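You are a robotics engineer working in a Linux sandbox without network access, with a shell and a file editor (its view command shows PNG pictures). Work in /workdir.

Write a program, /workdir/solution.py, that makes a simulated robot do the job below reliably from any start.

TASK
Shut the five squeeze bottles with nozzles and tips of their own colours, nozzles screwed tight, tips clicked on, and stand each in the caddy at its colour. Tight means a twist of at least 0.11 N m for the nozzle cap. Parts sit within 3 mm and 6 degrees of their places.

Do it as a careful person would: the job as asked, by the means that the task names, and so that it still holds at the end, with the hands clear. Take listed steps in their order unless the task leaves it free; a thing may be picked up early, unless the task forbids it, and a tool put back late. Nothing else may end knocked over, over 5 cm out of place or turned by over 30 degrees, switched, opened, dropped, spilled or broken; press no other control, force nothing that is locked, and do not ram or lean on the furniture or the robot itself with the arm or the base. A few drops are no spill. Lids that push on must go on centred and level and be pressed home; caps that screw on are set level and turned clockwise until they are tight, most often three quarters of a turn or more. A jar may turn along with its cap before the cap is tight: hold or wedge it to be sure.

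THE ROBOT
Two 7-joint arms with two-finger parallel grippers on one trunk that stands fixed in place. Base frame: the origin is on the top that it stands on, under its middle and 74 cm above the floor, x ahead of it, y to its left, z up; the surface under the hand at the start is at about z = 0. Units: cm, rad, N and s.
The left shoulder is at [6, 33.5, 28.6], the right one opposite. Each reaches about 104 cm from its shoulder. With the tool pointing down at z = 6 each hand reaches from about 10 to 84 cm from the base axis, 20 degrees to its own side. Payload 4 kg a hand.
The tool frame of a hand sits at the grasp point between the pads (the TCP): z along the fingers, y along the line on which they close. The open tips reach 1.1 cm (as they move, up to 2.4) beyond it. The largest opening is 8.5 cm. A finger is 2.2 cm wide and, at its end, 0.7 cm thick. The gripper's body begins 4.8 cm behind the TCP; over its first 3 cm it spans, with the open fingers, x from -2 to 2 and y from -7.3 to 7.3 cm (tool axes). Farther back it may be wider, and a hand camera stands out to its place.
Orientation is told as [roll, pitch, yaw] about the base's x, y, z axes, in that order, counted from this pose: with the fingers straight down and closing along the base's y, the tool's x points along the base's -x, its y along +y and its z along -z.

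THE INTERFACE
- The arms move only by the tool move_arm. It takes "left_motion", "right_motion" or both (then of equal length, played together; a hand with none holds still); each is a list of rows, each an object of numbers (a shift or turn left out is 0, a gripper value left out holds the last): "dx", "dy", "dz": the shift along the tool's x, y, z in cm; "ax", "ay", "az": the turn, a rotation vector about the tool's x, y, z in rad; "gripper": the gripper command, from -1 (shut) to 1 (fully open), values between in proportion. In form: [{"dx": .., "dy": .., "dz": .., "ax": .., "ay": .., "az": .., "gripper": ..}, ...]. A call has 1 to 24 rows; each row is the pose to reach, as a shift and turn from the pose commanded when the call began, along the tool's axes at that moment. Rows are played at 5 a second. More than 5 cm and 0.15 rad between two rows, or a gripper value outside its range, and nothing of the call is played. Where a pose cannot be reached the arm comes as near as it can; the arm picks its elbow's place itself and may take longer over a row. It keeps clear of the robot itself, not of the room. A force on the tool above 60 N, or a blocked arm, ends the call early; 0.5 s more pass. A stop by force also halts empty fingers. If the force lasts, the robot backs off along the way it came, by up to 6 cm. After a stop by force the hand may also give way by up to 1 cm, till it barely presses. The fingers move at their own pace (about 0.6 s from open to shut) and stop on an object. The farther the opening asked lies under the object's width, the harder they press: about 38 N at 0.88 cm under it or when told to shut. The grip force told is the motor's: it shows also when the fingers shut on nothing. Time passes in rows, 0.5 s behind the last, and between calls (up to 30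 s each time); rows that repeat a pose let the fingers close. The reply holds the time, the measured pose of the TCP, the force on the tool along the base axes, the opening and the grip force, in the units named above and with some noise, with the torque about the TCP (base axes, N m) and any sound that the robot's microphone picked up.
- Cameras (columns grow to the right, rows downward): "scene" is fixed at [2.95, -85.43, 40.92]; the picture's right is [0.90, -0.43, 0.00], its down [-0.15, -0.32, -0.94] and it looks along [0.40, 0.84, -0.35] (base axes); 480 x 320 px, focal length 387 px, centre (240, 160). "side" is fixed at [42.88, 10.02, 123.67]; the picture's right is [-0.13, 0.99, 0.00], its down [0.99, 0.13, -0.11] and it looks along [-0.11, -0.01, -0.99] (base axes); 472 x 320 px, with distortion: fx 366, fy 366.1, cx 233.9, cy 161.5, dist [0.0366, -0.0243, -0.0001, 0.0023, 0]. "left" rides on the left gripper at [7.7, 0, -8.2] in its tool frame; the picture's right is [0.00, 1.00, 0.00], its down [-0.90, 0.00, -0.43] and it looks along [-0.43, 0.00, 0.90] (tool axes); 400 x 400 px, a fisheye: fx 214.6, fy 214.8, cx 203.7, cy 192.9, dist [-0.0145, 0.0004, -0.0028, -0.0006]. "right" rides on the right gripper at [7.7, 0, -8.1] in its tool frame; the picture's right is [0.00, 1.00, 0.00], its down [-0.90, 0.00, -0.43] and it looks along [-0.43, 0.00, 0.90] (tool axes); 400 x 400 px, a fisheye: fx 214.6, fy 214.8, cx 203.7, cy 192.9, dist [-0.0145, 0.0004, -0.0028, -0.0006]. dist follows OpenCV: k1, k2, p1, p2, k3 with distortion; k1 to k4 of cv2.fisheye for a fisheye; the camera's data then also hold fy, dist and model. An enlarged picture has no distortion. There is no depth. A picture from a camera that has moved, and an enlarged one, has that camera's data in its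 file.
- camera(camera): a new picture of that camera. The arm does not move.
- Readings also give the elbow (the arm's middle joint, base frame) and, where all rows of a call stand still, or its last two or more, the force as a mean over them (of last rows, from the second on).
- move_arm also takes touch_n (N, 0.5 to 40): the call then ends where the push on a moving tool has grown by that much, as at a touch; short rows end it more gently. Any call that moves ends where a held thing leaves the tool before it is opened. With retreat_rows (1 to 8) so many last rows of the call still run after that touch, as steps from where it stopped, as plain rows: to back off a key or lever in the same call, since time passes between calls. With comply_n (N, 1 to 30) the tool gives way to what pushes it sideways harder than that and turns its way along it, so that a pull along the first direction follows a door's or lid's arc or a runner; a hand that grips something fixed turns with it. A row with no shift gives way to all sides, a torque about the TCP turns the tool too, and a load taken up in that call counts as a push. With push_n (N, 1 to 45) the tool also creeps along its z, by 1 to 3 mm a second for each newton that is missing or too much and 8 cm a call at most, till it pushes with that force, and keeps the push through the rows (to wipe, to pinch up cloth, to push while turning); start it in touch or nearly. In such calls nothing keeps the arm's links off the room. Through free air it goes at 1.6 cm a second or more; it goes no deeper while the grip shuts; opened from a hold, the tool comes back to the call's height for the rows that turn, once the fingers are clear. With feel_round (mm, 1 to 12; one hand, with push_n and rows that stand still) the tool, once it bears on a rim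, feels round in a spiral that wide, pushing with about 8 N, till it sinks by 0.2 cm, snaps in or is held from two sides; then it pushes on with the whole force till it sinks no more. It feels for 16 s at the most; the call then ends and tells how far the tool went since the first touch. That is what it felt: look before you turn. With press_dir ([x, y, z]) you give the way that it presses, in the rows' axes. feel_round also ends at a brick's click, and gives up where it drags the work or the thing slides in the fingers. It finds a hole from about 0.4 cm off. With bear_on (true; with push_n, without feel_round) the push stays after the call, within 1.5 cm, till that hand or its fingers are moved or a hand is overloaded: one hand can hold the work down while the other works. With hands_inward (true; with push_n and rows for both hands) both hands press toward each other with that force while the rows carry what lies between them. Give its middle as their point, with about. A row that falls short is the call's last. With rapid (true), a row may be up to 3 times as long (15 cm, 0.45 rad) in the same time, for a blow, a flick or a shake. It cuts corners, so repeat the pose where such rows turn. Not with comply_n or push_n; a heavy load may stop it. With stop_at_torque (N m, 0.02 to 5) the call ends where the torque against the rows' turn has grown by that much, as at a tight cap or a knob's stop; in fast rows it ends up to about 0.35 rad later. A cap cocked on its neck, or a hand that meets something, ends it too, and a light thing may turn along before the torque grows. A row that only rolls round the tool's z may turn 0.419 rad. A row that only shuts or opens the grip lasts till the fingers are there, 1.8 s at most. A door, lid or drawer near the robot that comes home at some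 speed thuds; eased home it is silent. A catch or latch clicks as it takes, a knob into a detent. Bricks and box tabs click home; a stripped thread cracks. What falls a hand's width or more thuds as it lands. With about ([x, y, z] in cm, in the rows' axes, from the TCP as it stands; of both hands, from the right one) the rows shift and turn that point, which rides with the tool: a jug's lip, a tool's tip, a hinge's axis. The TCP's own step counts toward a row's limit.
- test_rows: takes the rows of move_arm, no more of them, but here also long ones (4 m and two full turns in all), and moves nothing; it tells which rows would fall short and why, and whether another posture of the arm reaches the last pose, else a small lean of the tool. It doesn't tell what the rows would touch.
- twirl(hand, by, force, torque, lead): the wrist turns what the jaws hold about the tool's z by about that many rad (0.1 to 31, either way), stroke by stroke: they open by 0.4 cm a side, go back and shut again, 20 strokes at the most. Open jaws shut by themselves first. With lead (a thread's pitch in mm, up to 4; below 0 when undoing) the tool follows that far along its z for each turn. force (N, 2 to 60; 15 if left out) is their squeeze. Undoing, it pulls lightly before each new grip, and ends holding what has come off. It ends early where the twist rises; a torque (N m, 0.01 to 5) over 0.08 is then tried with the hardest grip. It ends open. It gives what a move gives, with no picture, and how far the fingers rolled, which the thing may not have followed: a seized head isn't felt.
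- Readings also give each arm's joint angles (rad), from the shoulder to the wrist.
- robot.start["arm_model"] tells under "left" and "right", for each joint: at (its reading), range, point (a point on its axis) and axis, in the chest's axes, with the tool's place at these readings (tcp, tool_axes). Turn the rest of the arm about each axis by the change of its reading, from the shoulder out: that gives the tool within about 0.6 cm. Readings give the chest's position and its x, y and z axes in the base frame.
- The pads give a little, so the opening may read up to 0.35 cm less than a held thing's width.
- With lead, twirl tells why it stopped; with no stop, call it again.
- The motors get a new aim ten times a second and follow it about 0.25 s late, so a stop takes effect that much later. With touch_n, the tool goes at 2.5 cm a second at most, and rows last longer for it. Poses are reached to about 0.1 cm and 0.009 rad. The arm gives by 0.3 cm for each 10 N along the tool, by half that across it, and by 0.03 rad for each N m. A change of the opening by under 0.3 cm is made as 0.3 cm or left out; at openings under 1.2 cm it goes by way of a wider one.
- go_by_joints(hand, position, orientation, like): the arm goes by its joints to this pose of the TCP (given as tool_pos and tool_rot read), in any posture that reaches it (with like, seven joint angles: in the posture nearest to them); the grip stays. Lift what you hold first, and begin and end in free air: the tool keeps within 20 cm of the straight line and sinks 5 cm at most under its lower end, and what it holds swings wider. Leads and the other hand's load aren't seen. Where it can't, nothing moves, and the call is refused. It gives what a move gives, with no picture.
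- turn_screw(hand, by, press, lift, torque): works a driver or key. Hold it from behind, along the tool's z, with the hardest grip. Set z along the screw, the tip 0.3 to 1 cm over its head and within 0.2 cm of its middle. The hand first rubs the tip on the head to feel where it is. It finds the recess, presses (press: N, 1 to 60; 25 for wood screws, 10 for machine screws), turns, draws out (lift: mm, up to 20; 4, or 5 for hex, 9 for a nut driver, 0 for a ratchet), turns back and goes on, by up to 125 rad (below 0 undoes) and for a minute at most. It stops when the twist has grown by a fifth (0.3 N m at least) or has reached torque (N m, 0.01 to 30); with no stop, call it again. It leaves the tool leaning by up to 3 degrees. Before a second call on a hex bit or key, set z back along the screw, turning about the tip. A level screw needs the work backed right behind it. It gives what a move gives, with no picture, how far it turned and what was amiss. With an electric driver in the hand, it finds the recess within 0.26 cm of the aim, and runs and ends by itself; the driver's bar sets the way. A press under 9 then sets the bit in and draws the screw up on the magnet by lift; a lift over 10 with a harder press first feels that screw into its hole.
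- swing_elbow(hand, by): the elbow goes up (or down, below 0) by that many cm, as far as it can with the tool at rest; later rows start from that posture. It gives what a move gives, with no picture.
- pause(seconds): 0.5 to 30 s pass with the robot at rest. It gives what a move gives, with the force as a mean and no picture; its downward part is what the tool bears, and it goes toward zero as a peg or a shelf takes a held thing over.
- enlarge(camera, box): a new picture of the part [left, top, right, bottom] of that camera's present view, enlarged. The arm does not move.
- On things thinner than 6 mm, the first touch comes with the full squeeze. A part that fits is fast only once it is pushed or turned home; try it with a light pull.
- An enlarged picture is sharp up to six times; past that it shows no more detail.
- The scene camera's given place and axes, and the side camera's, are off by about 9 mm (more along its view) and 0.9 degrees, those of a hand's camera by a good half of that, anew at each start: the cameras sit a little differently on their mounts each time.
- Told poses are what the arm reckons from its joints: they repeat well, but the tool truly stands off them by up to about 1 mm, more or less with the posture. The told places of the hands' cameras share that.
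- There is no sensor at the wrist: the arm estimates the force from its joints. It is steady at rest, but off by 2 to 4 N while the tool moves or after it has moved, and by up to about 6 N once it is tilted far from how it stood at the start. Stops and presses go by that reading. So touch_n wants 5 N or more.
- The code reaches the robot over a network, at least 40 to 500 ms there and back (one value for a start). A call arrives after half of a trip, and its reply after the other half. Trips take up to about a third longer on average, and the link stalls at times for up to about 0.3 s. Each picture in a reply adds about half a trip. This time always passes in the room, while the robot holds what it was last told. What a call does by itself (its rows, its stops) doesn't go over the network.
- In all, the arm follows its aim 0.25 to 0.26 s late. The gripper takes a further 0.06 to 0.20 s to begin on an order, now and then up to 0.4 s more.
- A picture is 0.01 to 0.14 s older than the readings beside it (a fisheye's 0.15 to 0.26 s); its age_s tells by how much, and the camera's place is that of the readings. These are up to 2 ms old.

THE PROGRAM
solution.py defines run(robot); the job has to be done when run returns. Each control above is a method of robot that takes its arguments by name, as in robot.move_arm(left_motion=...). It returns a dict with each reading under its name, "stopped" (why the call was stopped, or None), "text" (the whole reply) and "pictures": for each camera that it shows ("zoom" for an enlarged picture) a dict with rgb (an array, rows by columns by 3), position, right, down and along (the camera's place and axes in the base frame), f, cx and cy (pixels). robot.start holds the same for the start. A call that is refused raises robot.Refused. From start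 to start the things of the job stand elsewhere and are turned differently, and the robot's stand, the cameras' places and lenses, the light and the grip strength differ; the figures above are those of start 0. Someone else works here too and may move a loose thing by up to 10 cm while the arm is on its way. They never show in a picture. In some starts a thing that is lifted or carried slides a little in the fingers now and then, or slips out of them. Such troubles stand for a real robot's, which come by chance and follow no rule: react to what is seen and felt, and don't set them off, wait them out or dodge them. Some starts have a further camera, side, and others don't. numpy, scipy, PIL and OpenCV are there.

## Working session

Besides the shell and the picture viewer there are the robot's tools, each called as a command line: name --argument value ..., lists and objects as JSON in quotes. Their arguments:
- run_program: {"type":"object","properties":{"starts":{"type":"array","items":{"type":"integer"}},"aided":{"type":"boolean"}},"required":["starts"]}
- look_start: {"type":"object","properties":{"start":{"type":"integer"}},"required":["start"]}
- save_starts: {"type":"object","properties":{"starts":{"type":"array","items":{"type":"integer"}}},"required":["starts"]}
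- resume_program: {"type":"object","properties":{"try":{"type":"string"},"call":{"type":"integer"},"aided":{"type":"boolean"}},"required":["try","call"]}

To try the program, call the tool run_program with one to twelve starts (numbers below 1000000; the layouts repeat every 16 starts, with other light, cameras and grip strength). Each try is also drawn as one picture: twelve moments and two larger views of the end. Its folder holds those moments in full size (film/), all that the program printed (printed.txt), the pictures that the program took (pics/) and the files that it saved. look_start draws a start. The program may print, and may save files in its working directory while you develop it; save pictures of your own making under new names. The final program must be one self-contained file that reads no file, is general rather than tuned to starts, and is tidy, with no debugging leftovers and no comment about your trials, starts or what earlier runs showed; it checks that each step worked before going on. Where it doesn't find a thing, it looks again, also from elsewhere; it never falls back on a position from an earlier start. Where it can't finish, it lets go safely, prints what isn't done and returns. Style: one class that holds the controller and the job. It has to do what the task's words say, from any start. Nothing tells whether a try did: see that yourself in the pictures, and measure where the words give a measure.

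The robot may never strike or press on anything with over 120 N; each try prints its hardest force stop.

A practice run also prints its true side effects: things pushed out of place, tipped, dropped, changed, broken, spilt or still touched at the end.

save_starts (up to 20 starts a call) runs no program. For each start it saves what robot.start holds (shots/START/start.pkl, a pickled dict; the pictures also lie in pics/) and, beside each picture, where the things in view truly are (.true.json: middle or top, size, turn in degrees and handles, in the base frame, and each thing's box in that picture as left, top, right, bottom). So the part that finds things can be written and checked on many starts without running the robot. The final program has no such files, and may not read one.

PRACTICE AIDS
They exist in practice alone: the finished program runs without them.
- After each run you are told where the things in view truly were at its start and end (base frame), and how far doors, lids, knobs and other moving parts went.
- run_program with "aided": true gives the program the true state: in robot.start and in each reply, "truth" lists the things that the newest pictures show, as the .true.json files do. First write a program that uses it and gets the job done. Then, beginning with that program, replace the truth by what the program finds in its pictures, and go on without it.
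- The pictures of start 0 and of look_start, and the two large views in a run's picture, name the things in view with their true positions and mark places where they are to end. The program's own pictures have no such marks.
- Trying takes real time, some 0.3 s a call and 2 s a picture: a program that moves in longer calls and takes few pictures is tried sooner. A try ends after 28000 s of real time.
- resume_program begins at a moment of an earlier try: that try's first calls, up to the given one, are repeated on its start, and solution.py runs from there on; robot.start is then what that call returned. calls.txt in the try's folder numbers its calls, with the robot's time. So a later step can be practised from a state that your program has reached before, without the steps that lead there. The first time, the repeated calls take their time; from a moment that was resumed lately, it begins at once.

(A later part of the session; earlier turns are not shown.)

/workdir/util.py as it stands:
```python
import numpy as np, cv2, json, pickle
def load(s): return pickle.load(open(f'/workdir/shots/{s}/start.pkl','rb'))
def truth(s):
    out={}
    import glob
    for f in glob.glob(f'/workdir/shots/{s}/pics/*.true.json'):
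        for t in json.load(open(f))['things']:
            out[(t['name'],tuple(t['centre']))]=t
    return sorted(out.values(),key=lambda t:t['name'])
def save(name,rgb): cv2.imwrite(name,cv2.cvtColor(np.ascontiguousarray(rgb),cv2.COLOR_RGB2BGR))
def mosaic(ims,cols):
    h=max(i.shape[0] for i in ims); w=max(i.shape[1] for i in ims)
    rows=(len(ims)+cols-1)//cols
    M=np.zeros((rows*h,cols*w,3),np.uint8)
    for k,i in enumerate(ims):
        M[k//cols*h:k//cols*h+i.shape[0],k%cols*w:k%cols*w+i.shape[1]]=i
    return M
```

View /workdir/v/side0.png

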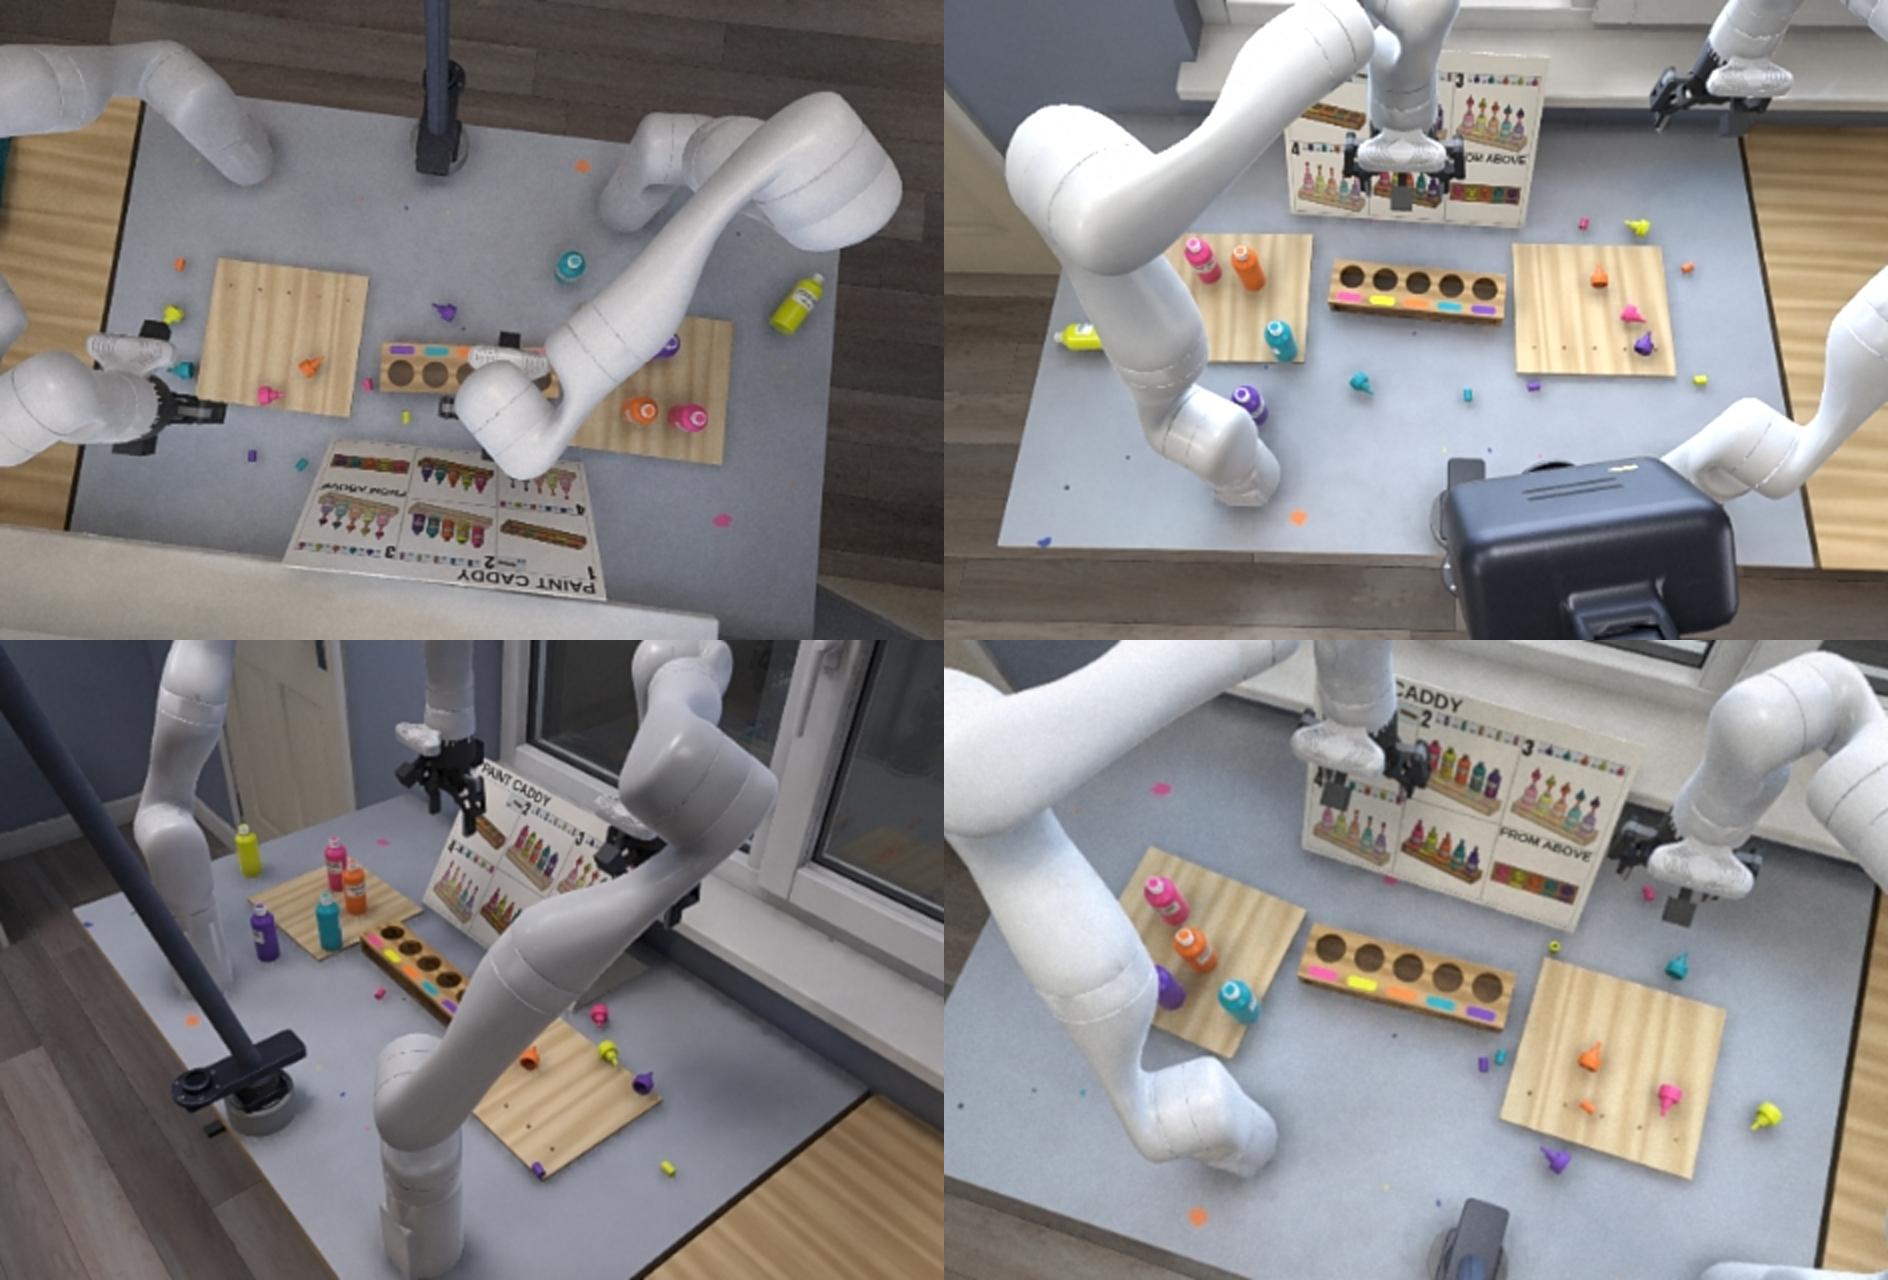

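View /workdir/v/scene0.png

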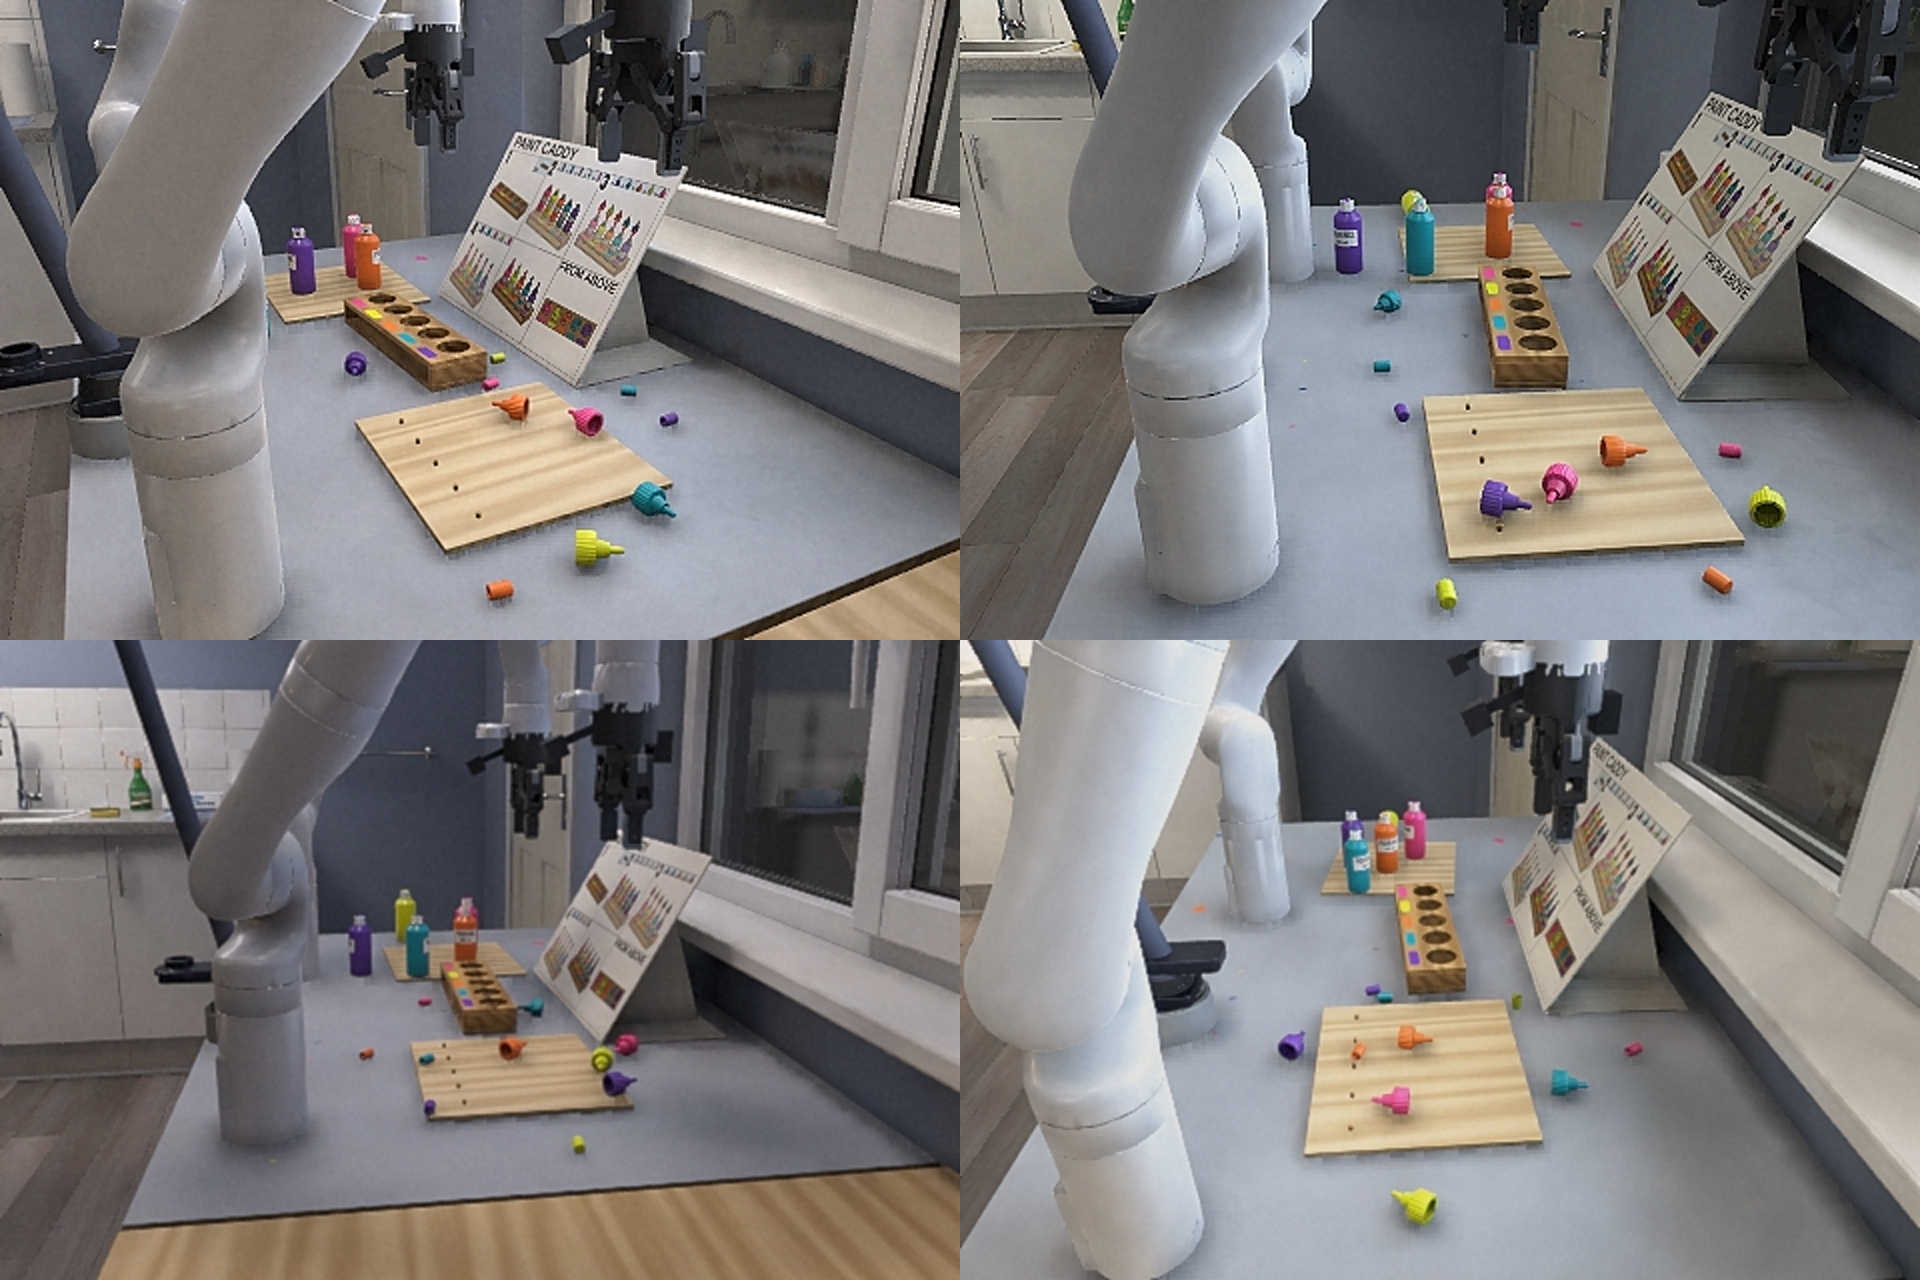

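View /workdir/v/side1.png

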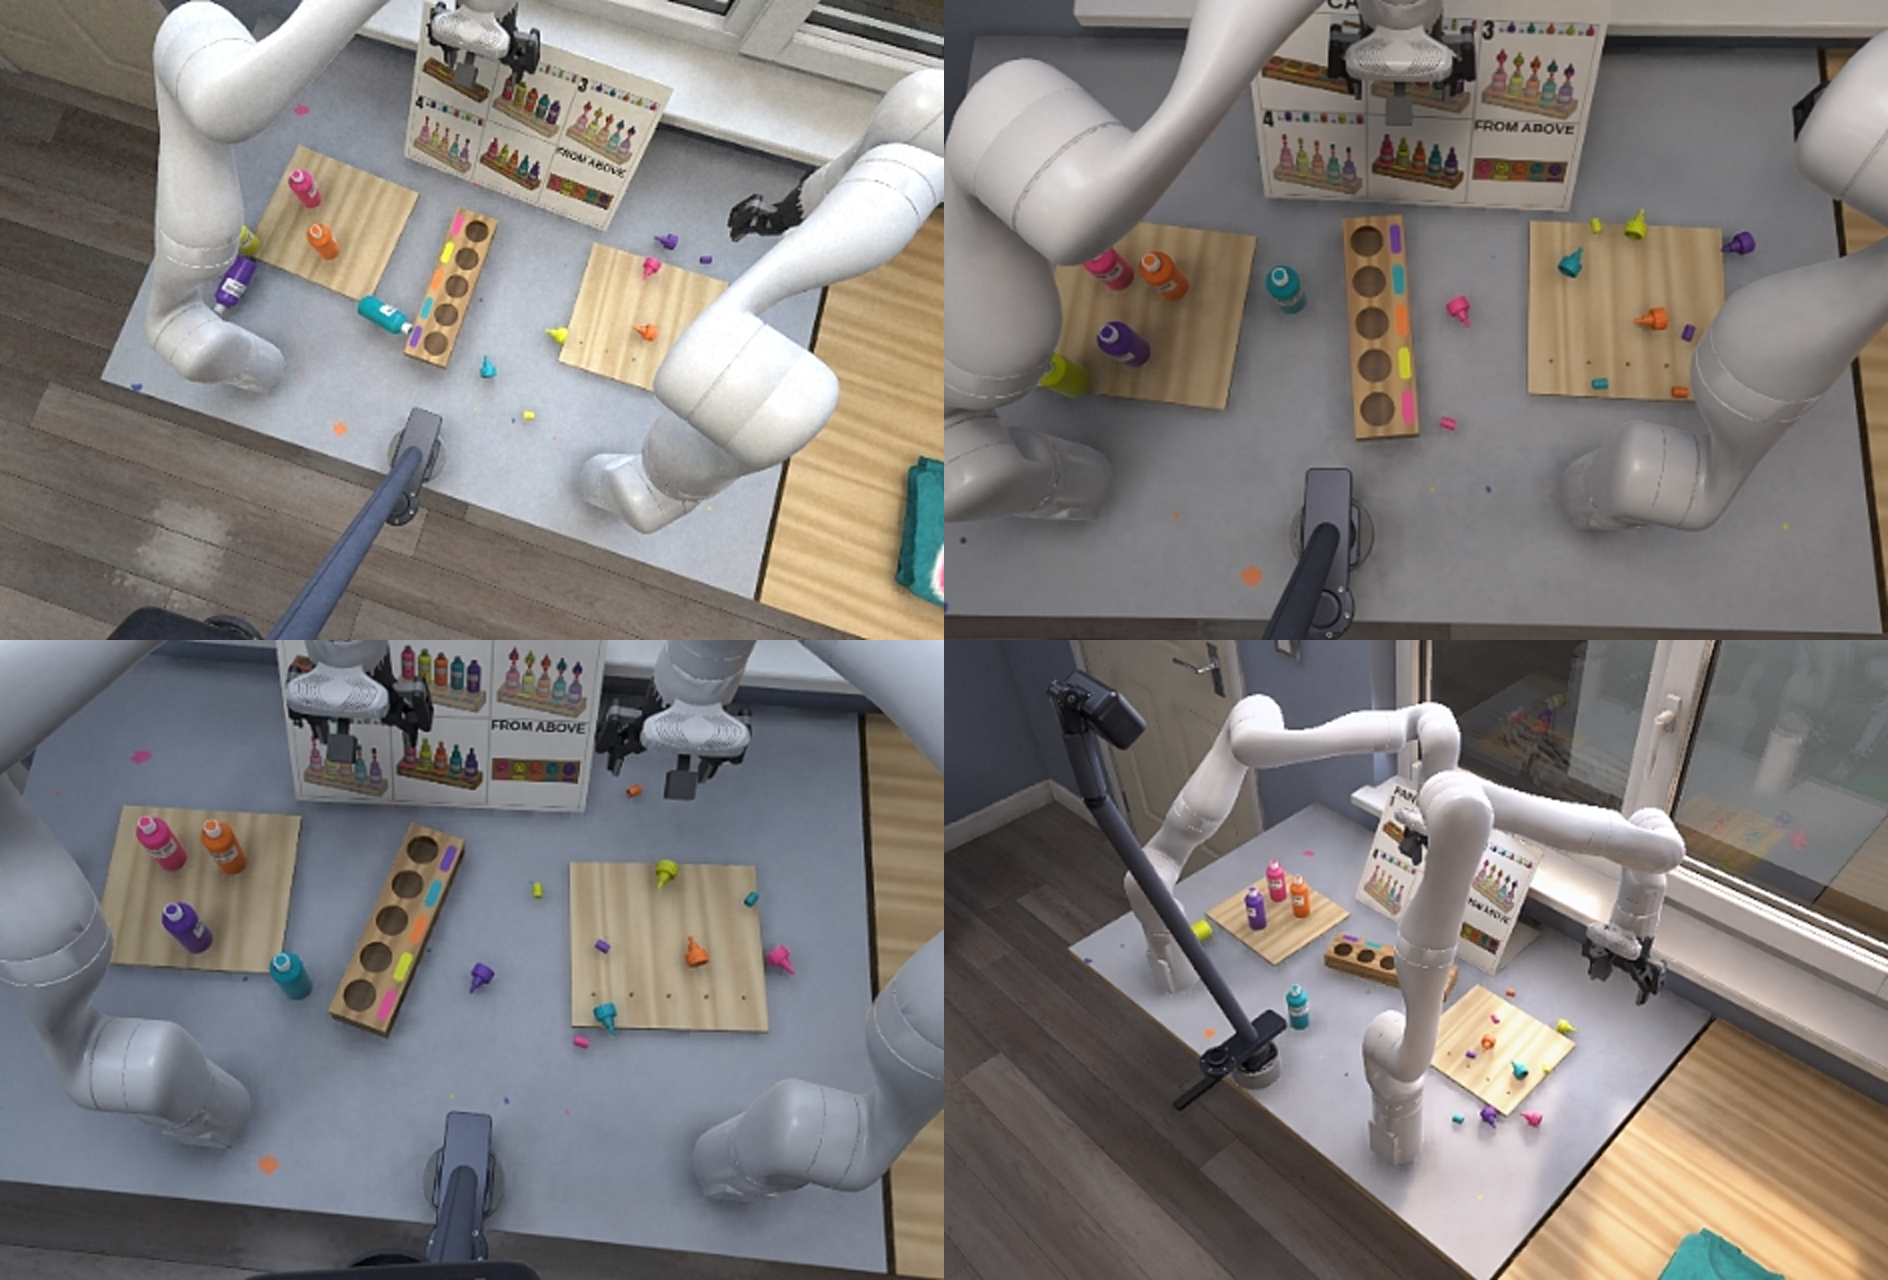

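View /workdir/v/side2.png

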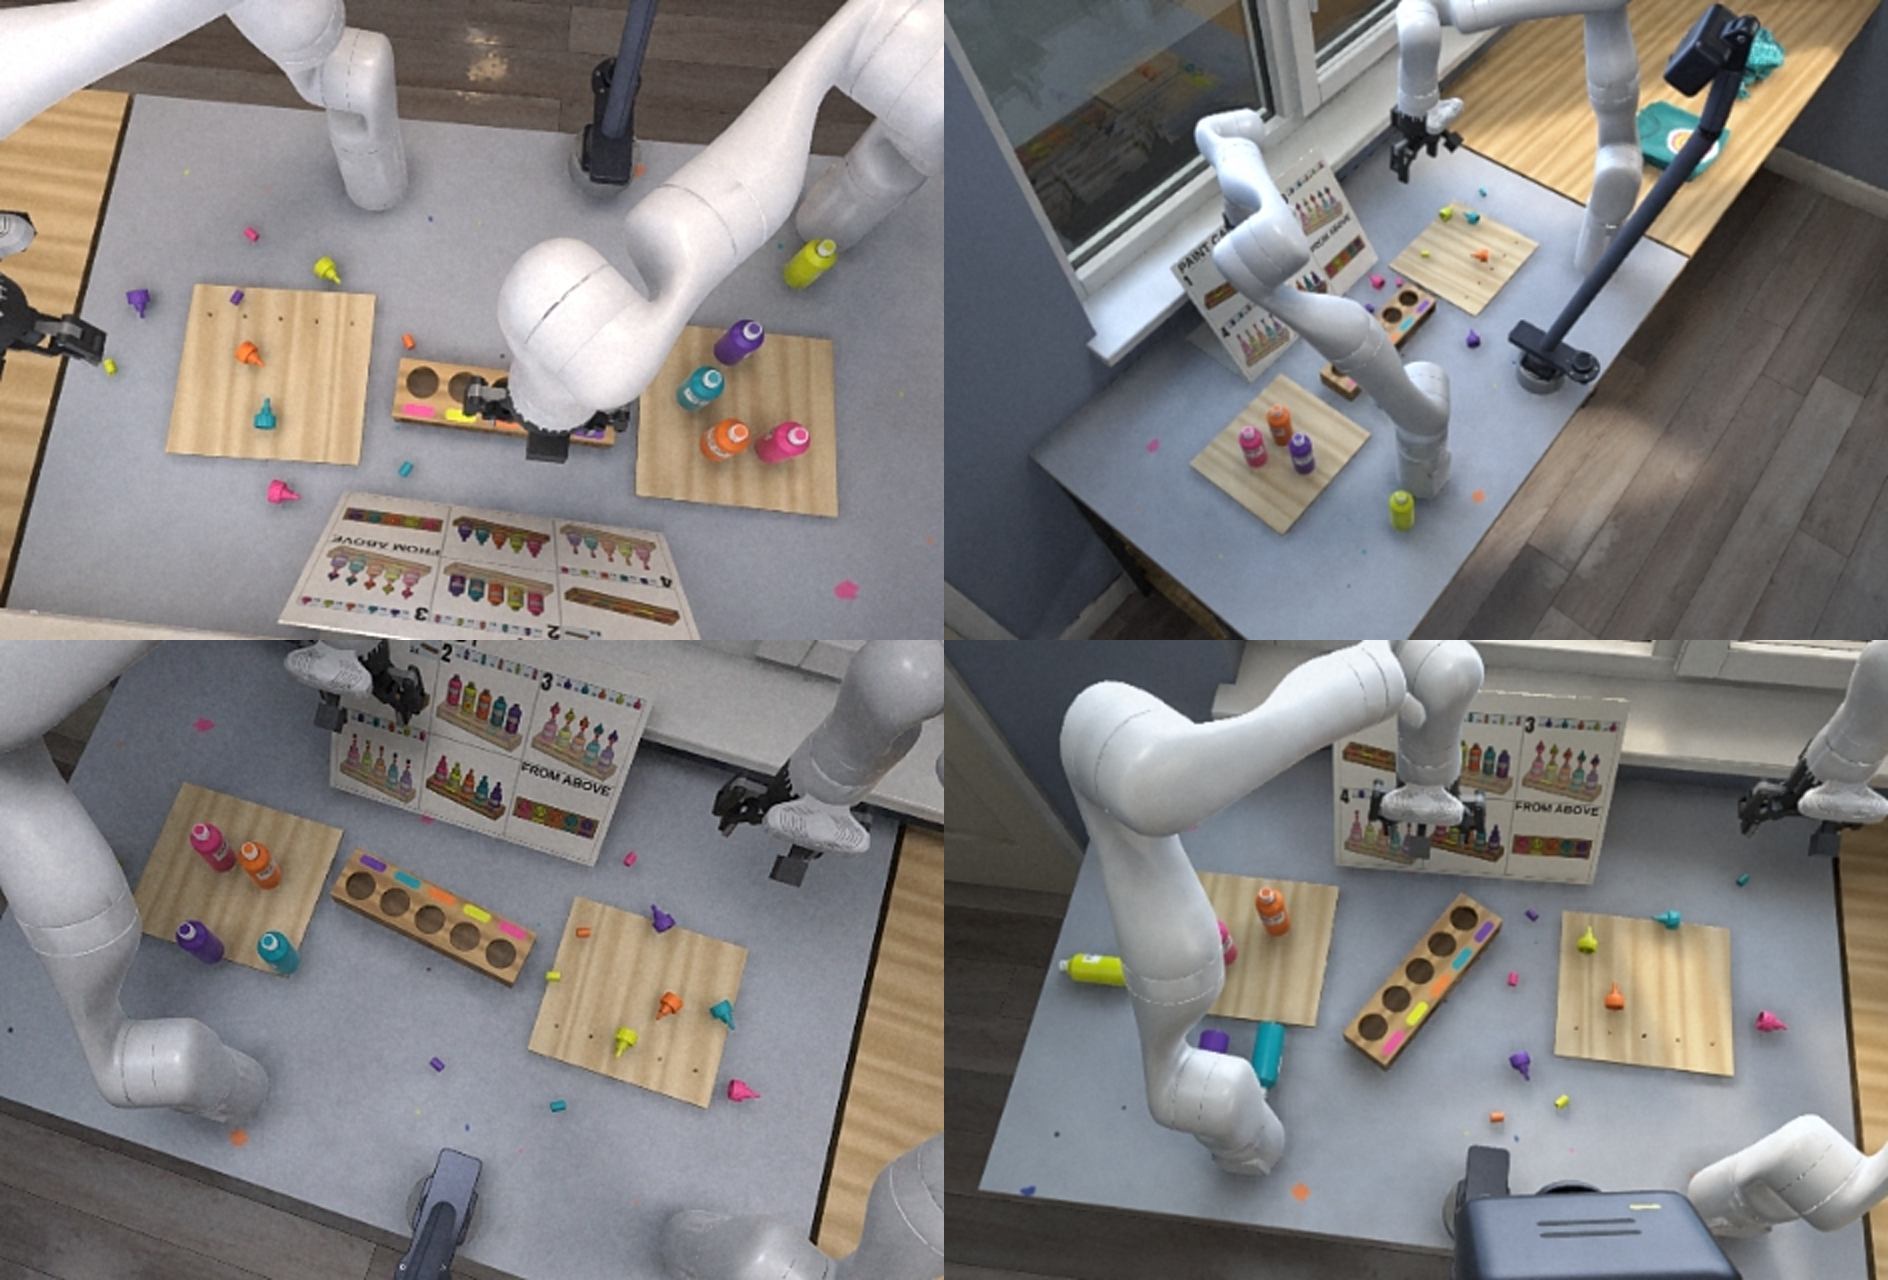

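View /workdir/v/side3.png

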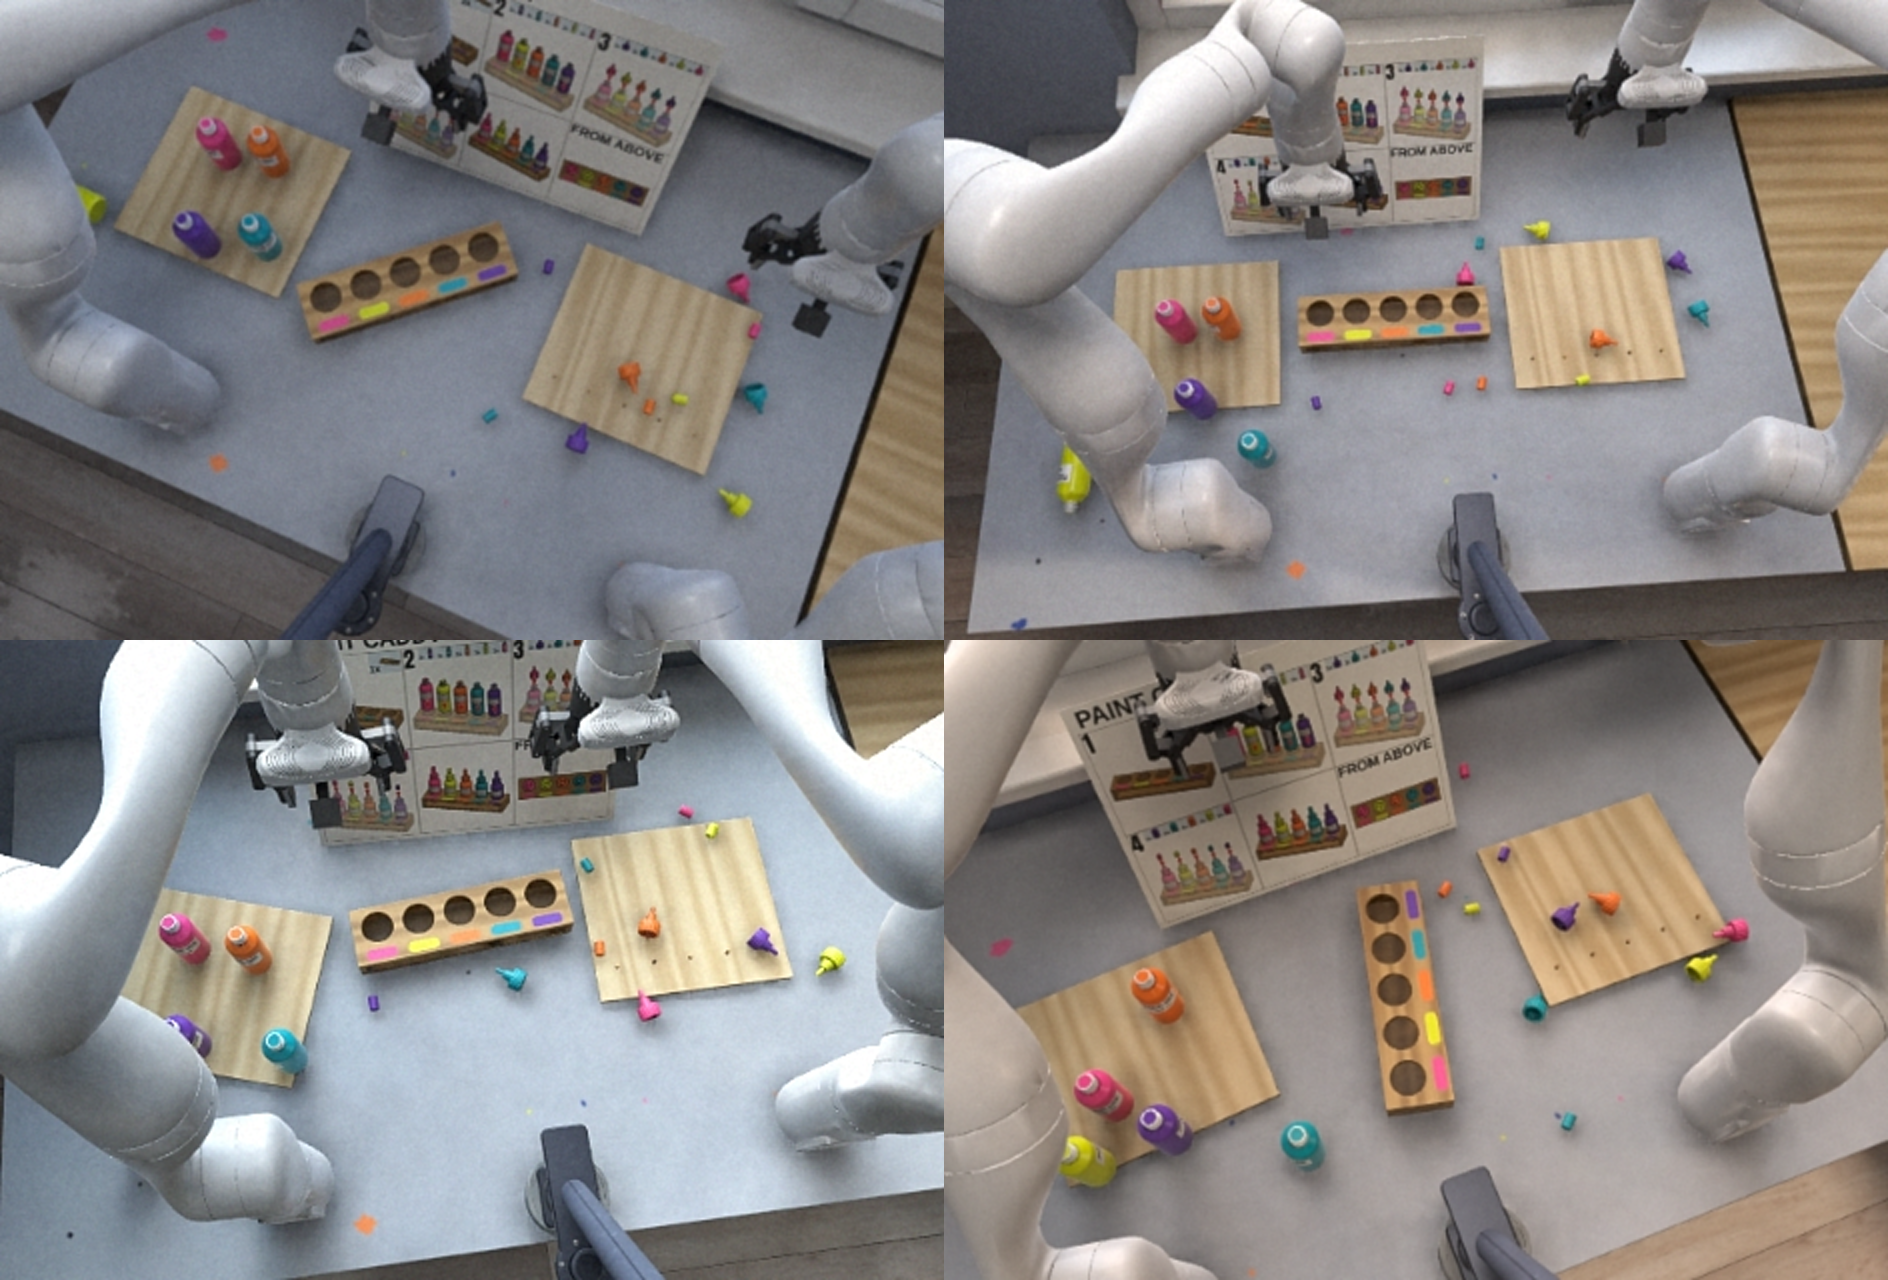

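look_start --start 4

```text
clock: 0.0
left_tool_pos: [53.99, 5.94, 36.12]
left_tool_rot: [0.0, 0.0, 0.002]
left_force: [0.0, 0.0, 0.0]
left_moment: [0.0, 0.0, 0.0]
left_gripper_width: 8.51
left_grasp_force: 0.0
left_joint angles: [0.393, 0.623, -0.288, 0.834, 0.169, 1.702, 2.534]
left_elbow: [28.8, 24.2, 62.91]
right_tool_pos: [42.5, -38.81, 33.45]
right_tool_rot: [0.0, 0.0, 0.002]
right_force: [0.0, 0.0, 0.0]
right_moment: [0.0, 0.0, 0.0]
right_gripper_width: 8.51
right_grasp_force: 0.1
right_joint angles: [0.796, 0.241, 1.213, 1.641, -0.229, 1.417, -2.697]
right_elbow: [14.1, -26.1, 69.3]
chest position: [0.0, -0.01, 28.57]
chest axes: [[1.0, 0.0004, 0.0], [-0.0004, 1.0, 0.0], [0.0, 0.0, 1.0]]
pictures: runs/002_start4/pics/000_scene.png, runs/002_start4/pics/000_right.png, runs/002_start4/pics/000_left.png, runs/002_start4/pics/000_side.png
```

View /workdir/runs/002_start4/pics/000_side.png

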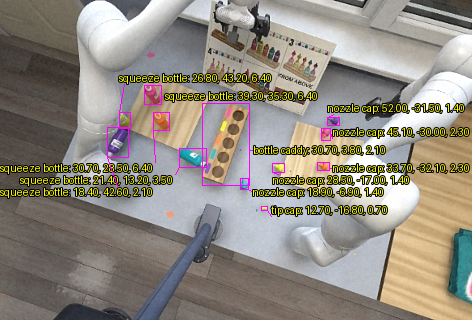

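```bash
cd /workdir; python3 -c "
from util import *
ims=[load(s)['pictures'][c]['rgb'] for s in (4,5,7,9,11,15) for c in ('left','right')]
save('v/hand.png',mosaic(ims,4))
"
```

```text
(no output)
```

View /workdir/v/hand.png

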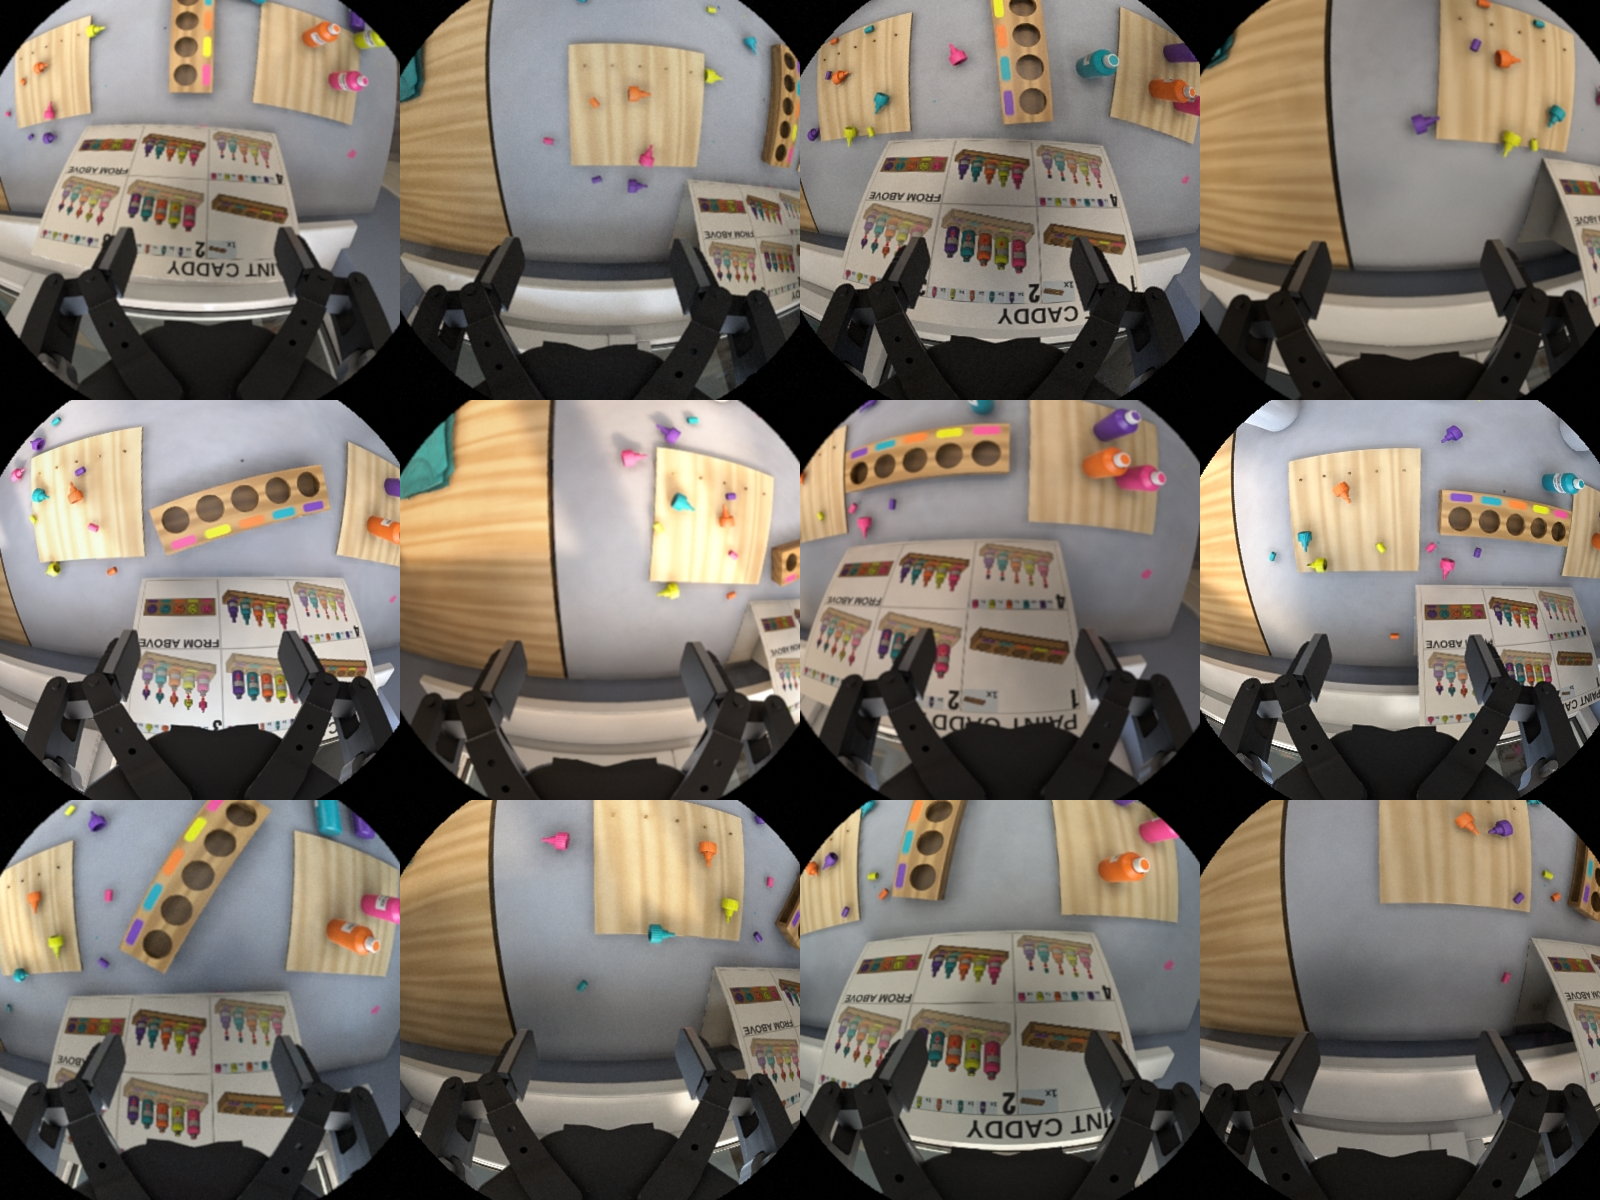

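```bash
cd /workdir; cat > solution.py <<'EOF'
import numpy as np, time, pickle
from scipy.spatial.transform import Rotation as Rot
R0=np.diag([-1.,1,-1])
def pose(r,h): return np.array(r[h+'_tool_pos']), Rot.from_euler('xyz',r[h+'_tool_rot']).as_matrix()@R0
def project(pic,P):
    d=np.array(P)-pic['position']; c=np.array([d@pic['right'],d@pic['down'],d@pic['along']])
    r=np.hypot(c[0],c[1]); th=np.arctan2(r,c[2]); k=pic['dist']
    td=th*(1+k[0]*th**2+k[1]*th**4+k[2]*th**6+k[3]*th**8)
    return pic['cx']+pic['f']*td*c[0]/r, pic['cy']+pic['fy']*td*c[1]/r
def run(robot):
    last=robot.start
    print([a for a in dir(robot) if not a.startswith('_')])
    def go(h,p,R,grip=None,**kw):
        nonlocal last
        p0,Ra=pose(last,h)
        d=Ra.T@(np.array(p)-p0); w=Rot.from_matrix(Ra.T@R).as_rotvec()
        n=int(max(1,np.ceil(np.linalg.norm(d)/4),np.ceil(np.linalg.norm(w)/0.14)))
        rows=[]
        for i in range(1,n+1):
            row=dict(zip(['dx','dy','dz','ax','ay','az'],map(float,np.r_[d,w]*i/n)))
            if grip is not None: row['gripper']=grip
            rows.append(row)
        t=time.time()
        last=robot.move_arm(**{h+'_motion':rows},**kw)
        print('move',n,time.time()-t,last['text'],list(last['pictures'].keys()),type(last['pictures']))
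        return last
    def zoom(h,P,half):
        t=time.time()
        pic=robot.camera(camera=h)['pictures'][h]
        print('cam',time.time()-t)
        u,v=project(pic,P)
        t=time.time()
        r=robot.enlarge(camera=h,box=[int(u-half),int(v-half),int(u+half),int(v+half)])
        print('zoom',time.time()-t,u,v,r['text'],{k:(x if k!='rgb' else x.shape) for k,x in r['pictures']['zoom'].items()})
    zoom('left',[54,13,10],95)
    zoom('left',[37.5,9.9,4],95)
    go('right',[36,-41.2,8],R0)
    zoom('right',[35.1,-41.2,1.4],34)
    zoom('right',[25.8,-41.2,0.7],34)
    go('right',[32,-24,8],R0)
    zoom('right',[28.5,-24,1],50)
    go('right',[32,-24,28],R0)
    go('left',[30,30,24],R0)
    go('left',[30,40,18],R0)
    zoom('left',[29.8,40,11],40)
    zoom('left',[40.6,37.6,10],40)
    print(robot.test_rows(left_motion=[{'dx':20,'dz':10}]))
    print(robot.pause(seconds=1))
    r=robot.enlarge(camera='scene',box=[280,230,360,310])
    r=robot.enlarge(camera='scene',box=[130,90,210,170])
EOF
```

```text
(no output)
```

run_program --starts '[0]' --aided true

```text
start 0: the program ran to its end; ended at 20 s after 23 calls; force stops 0; side effects: none; picture: runs/003_start0/film.png
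truly, at the start (base frame, cm): bottle caddy middle [37.5, 9.9, 2.1], turned -85.0 degrees; squeeze bottle middle [40.8, 45.3, 6.4], turned 97.0 degrees; squeeze bottle middle [19.3, 63.0, 2.1], turned 59.0 degrees; squeeze bottle middle [40.6, 37.6, 6.4], turned 74.0 degrees; squeeze bottle middle [18.9, 24.1, 5.5], turned 79.0 degrees; squeeze bottle middle [29.8, 40.0, 6.4], turned -105.0 degrees; nozzle cap middle [45.6, -21.9, 2.3], turned 100.0 degrees; tip cap middle [42.0, -6.7, 0.6], turned 109.0 degrees; nozzle cap middle [35.1, -41.2, 1.4], turned -33.0 degrees; tip cap middle [46.5, 0.3, 0.7], turned -171.0 degrees; nozzle cap middle [39.8, -15.9, 2.3], turned 134.0 degrees; tip cap middle [25.8, -41.2, 0.7], turned -6.0 degrees; nozzle cap middle [43.5, -38.1, 1.4], turned -82.0 degrees; tip cap middle [56.4, -15.7, 0.7], turned -36.0 degrees; nozzle cap middle [27.9, 4.2, 1.4], turned -110.0 degrees; tip cap middle [56.0, -24.0, 0.7], turned 5.0 degrees
truly, at the end (base frame, cm): bottle caddy middle [37.5, 9.9, 2.1], turned -85.0 degrees; squeeze bottle middle [40.8, 45.3, 6.4], turned 97.0 degrees; squeeze bottle middle [19.3, 63.0, 2.1], turned 59.0 degrees; squeeze bottle middle [40.6, 37.6, 6.4], turned 74.0 degrees; squeeze bottle middle [18.9, 24.1, 5.5], turned 79.0 degrees; squeeze bottle middle [29.8, 40.0, 6.4], turned -105.0 degrees; nozzle cap middle [45.6, -21.9, 2.3], turned 100.0 degrees; tip cap middle [42.0, -6.7, 0.6], turned 109.0 degrees; nozzle cap middle [35.1, -41.2, 1.4], turned -33.0 degrees; tip cap middle [46.5, 0.3, 0.7], turned -171.0 degrees; nozzle cap middle [39.8, -15.9, 2.3], turned 134.0 degrees; tip cap middle [25.8, -41.2, 0.7], turned -6.0 degrees; nozzle cap middle [43.5, -38.1, 1.4], turned -82.0 degrees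; tip cap middle [56.4, -15.7, 0.7], turned -36.0 degrees; nozzle cap middle [27.9, 4.2, 1.4], turned -110.0 degrees; tip cap middle [56.0, -24.0, 0.7], turned 5.0 degrees
rce': [-0.6, 1.2, -0.9], 'right_mean force': [-0.6, 1.3, -0.82], 'right_moment': [-0.22, -0.07, -0.09], 'right_gripper_width': 8.51, 'right_grasp_force': 0.0, 'right_joint angles': [-1.031, 0.428, -1.778, 1.965, 0.431, 1.297, 2.251], 'right_elbow': [13.5, -48.11, 67.08], 'chest position': [-0.01, -0.0, 28.58], 'chest axes': [[1.0, 0.0, 0.0], [0.0, 1.0, 0.0], [0.0, 0.0, 1.0]], 'truth': [{'name': 'bottle caddy', 'centre': [37.5, 9.9, 2.1], 'size': [29.2, 8.0, 4.2], 'yaw': -85.0, 'tilt': 0, 'foot_top_z': [0.0, 4.2]}, {'name': 'squeeze bottle', 'centre': [40.8, 45.3, 6.4], 'size': [4.2, 4.2, 11.0], 'yaw': 97.0, 'tilt': 0, 'foot_top_z': [0.9, 11.9]}, {'name': 'squeeze bottle', 'centre': [19.3, 63.0, 2.1], 'size': [4.2, 4.2, 11.0], 'yaw': 59.0, 'tilt': 90, 'foot_top_z': [-0.2, 4.5]}, {'name': 'squeeze bottle', 'centre': [40.6, 37.6, 6.4], 'size': [4.2, 4.2, 11.0], 'yaw': 74.0, 'tilt': 0, 'foot_top_z': [0.9, 11.9]}, {'name': 'squeeze bottle', 'centre': [18.9, 24.1, 5.5], 'size': [4.2, 4.2, 11.0], 'yaw': 79.0, 'tilt': 0, 'foot_top_z': [0.0, 11.0]}, {'name': 'squeeze bottle', 'centre': [29.8, 40.0, 6.4], 'size': [4.2, 4.2, 11.0], 'yaw': -105.0, 'tilt': 0, 'foot_top_z': [0.9, 11.9]}, {'name': 'nozzle cap', 'centre': [45.6, -21.9, 2.3], 'size': [2.8, 2.8, 4.0], 'yaw': 100.0, 'tilt': 90, 'foot_top_z': [0.9, 3.7]}, {'name': 'tip cap', 'centre': [42.0, -6.7, 0.6], 'size': [1.3, 1.3, 1.9], 'yaw': 109.0, 'tilt': 90, 'foot_top_z': [-0.1, 1.4]}, {'name': 'nozzle cap', 'centre': [35.1, -41.2, 1.4], 'size': [2.8, 2.8, 4.0], 'yaw': -33.0, 'tilt': 90, 'foot_top_z': [0.0, 2.8]}, {'name': 'tip cap', 'centre': [46.5, 0.3, 0.7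], 'size': [1.3, 1.3, 1.9], 'yaw': -171.0, 'tilt': 90, 'foot_top_z': [0.0, 1.3]}, {'name': 'nozzle cap', 'centre': [39.8, -15.9, 2.3], 'size': [2.8, 2.8, 4.0], 'yaw': 134.0, 'tilt': 90, 'foot_top_z': [0.9, 3.7]}, {'name': 'tip cap', 'centre': [25.8, -41.2, 0.7], 'size': [1.3, 1.3, 1.9], 'yaw': -6.0, 'tilt': 90, 'foot_top_z': [0.0, 1.3]}, {'name': 'nozzle cap', 'centre': [43.5, -38.1, 1.4], 'size': [2.8, 2.8, 4.0], 'yaw': -82.0, 'tilt': 90, 'foot_top_z': [0.0, 2.8]}, {'name': 'tip cap', 'centre': [56.4, -15.7, 0.7], 'size': [1.3, 1.3, 1.9], 'yaw': -36.0, 'tilt': 90, 'foot_top_z': [0.0, 1.3]}, {'name': 'nozzle cap', 'centre': [27.9, 4.2, 1.4], 'size': [2.8, 2.8, 4.0], 'yaw': -110.0, 'tilt': 90, 'foot_top_z': [0.0, 2.8]}, {'name': 'tip cap', 'centre': [56.0, -24.0, 0.7], 'size': [1.3, 1.3, 1.9], 'yaw': 5.0, 'tilt': 90, 'foot_top_z': [0.0, 1.3]}], 'pictures': {}}
```

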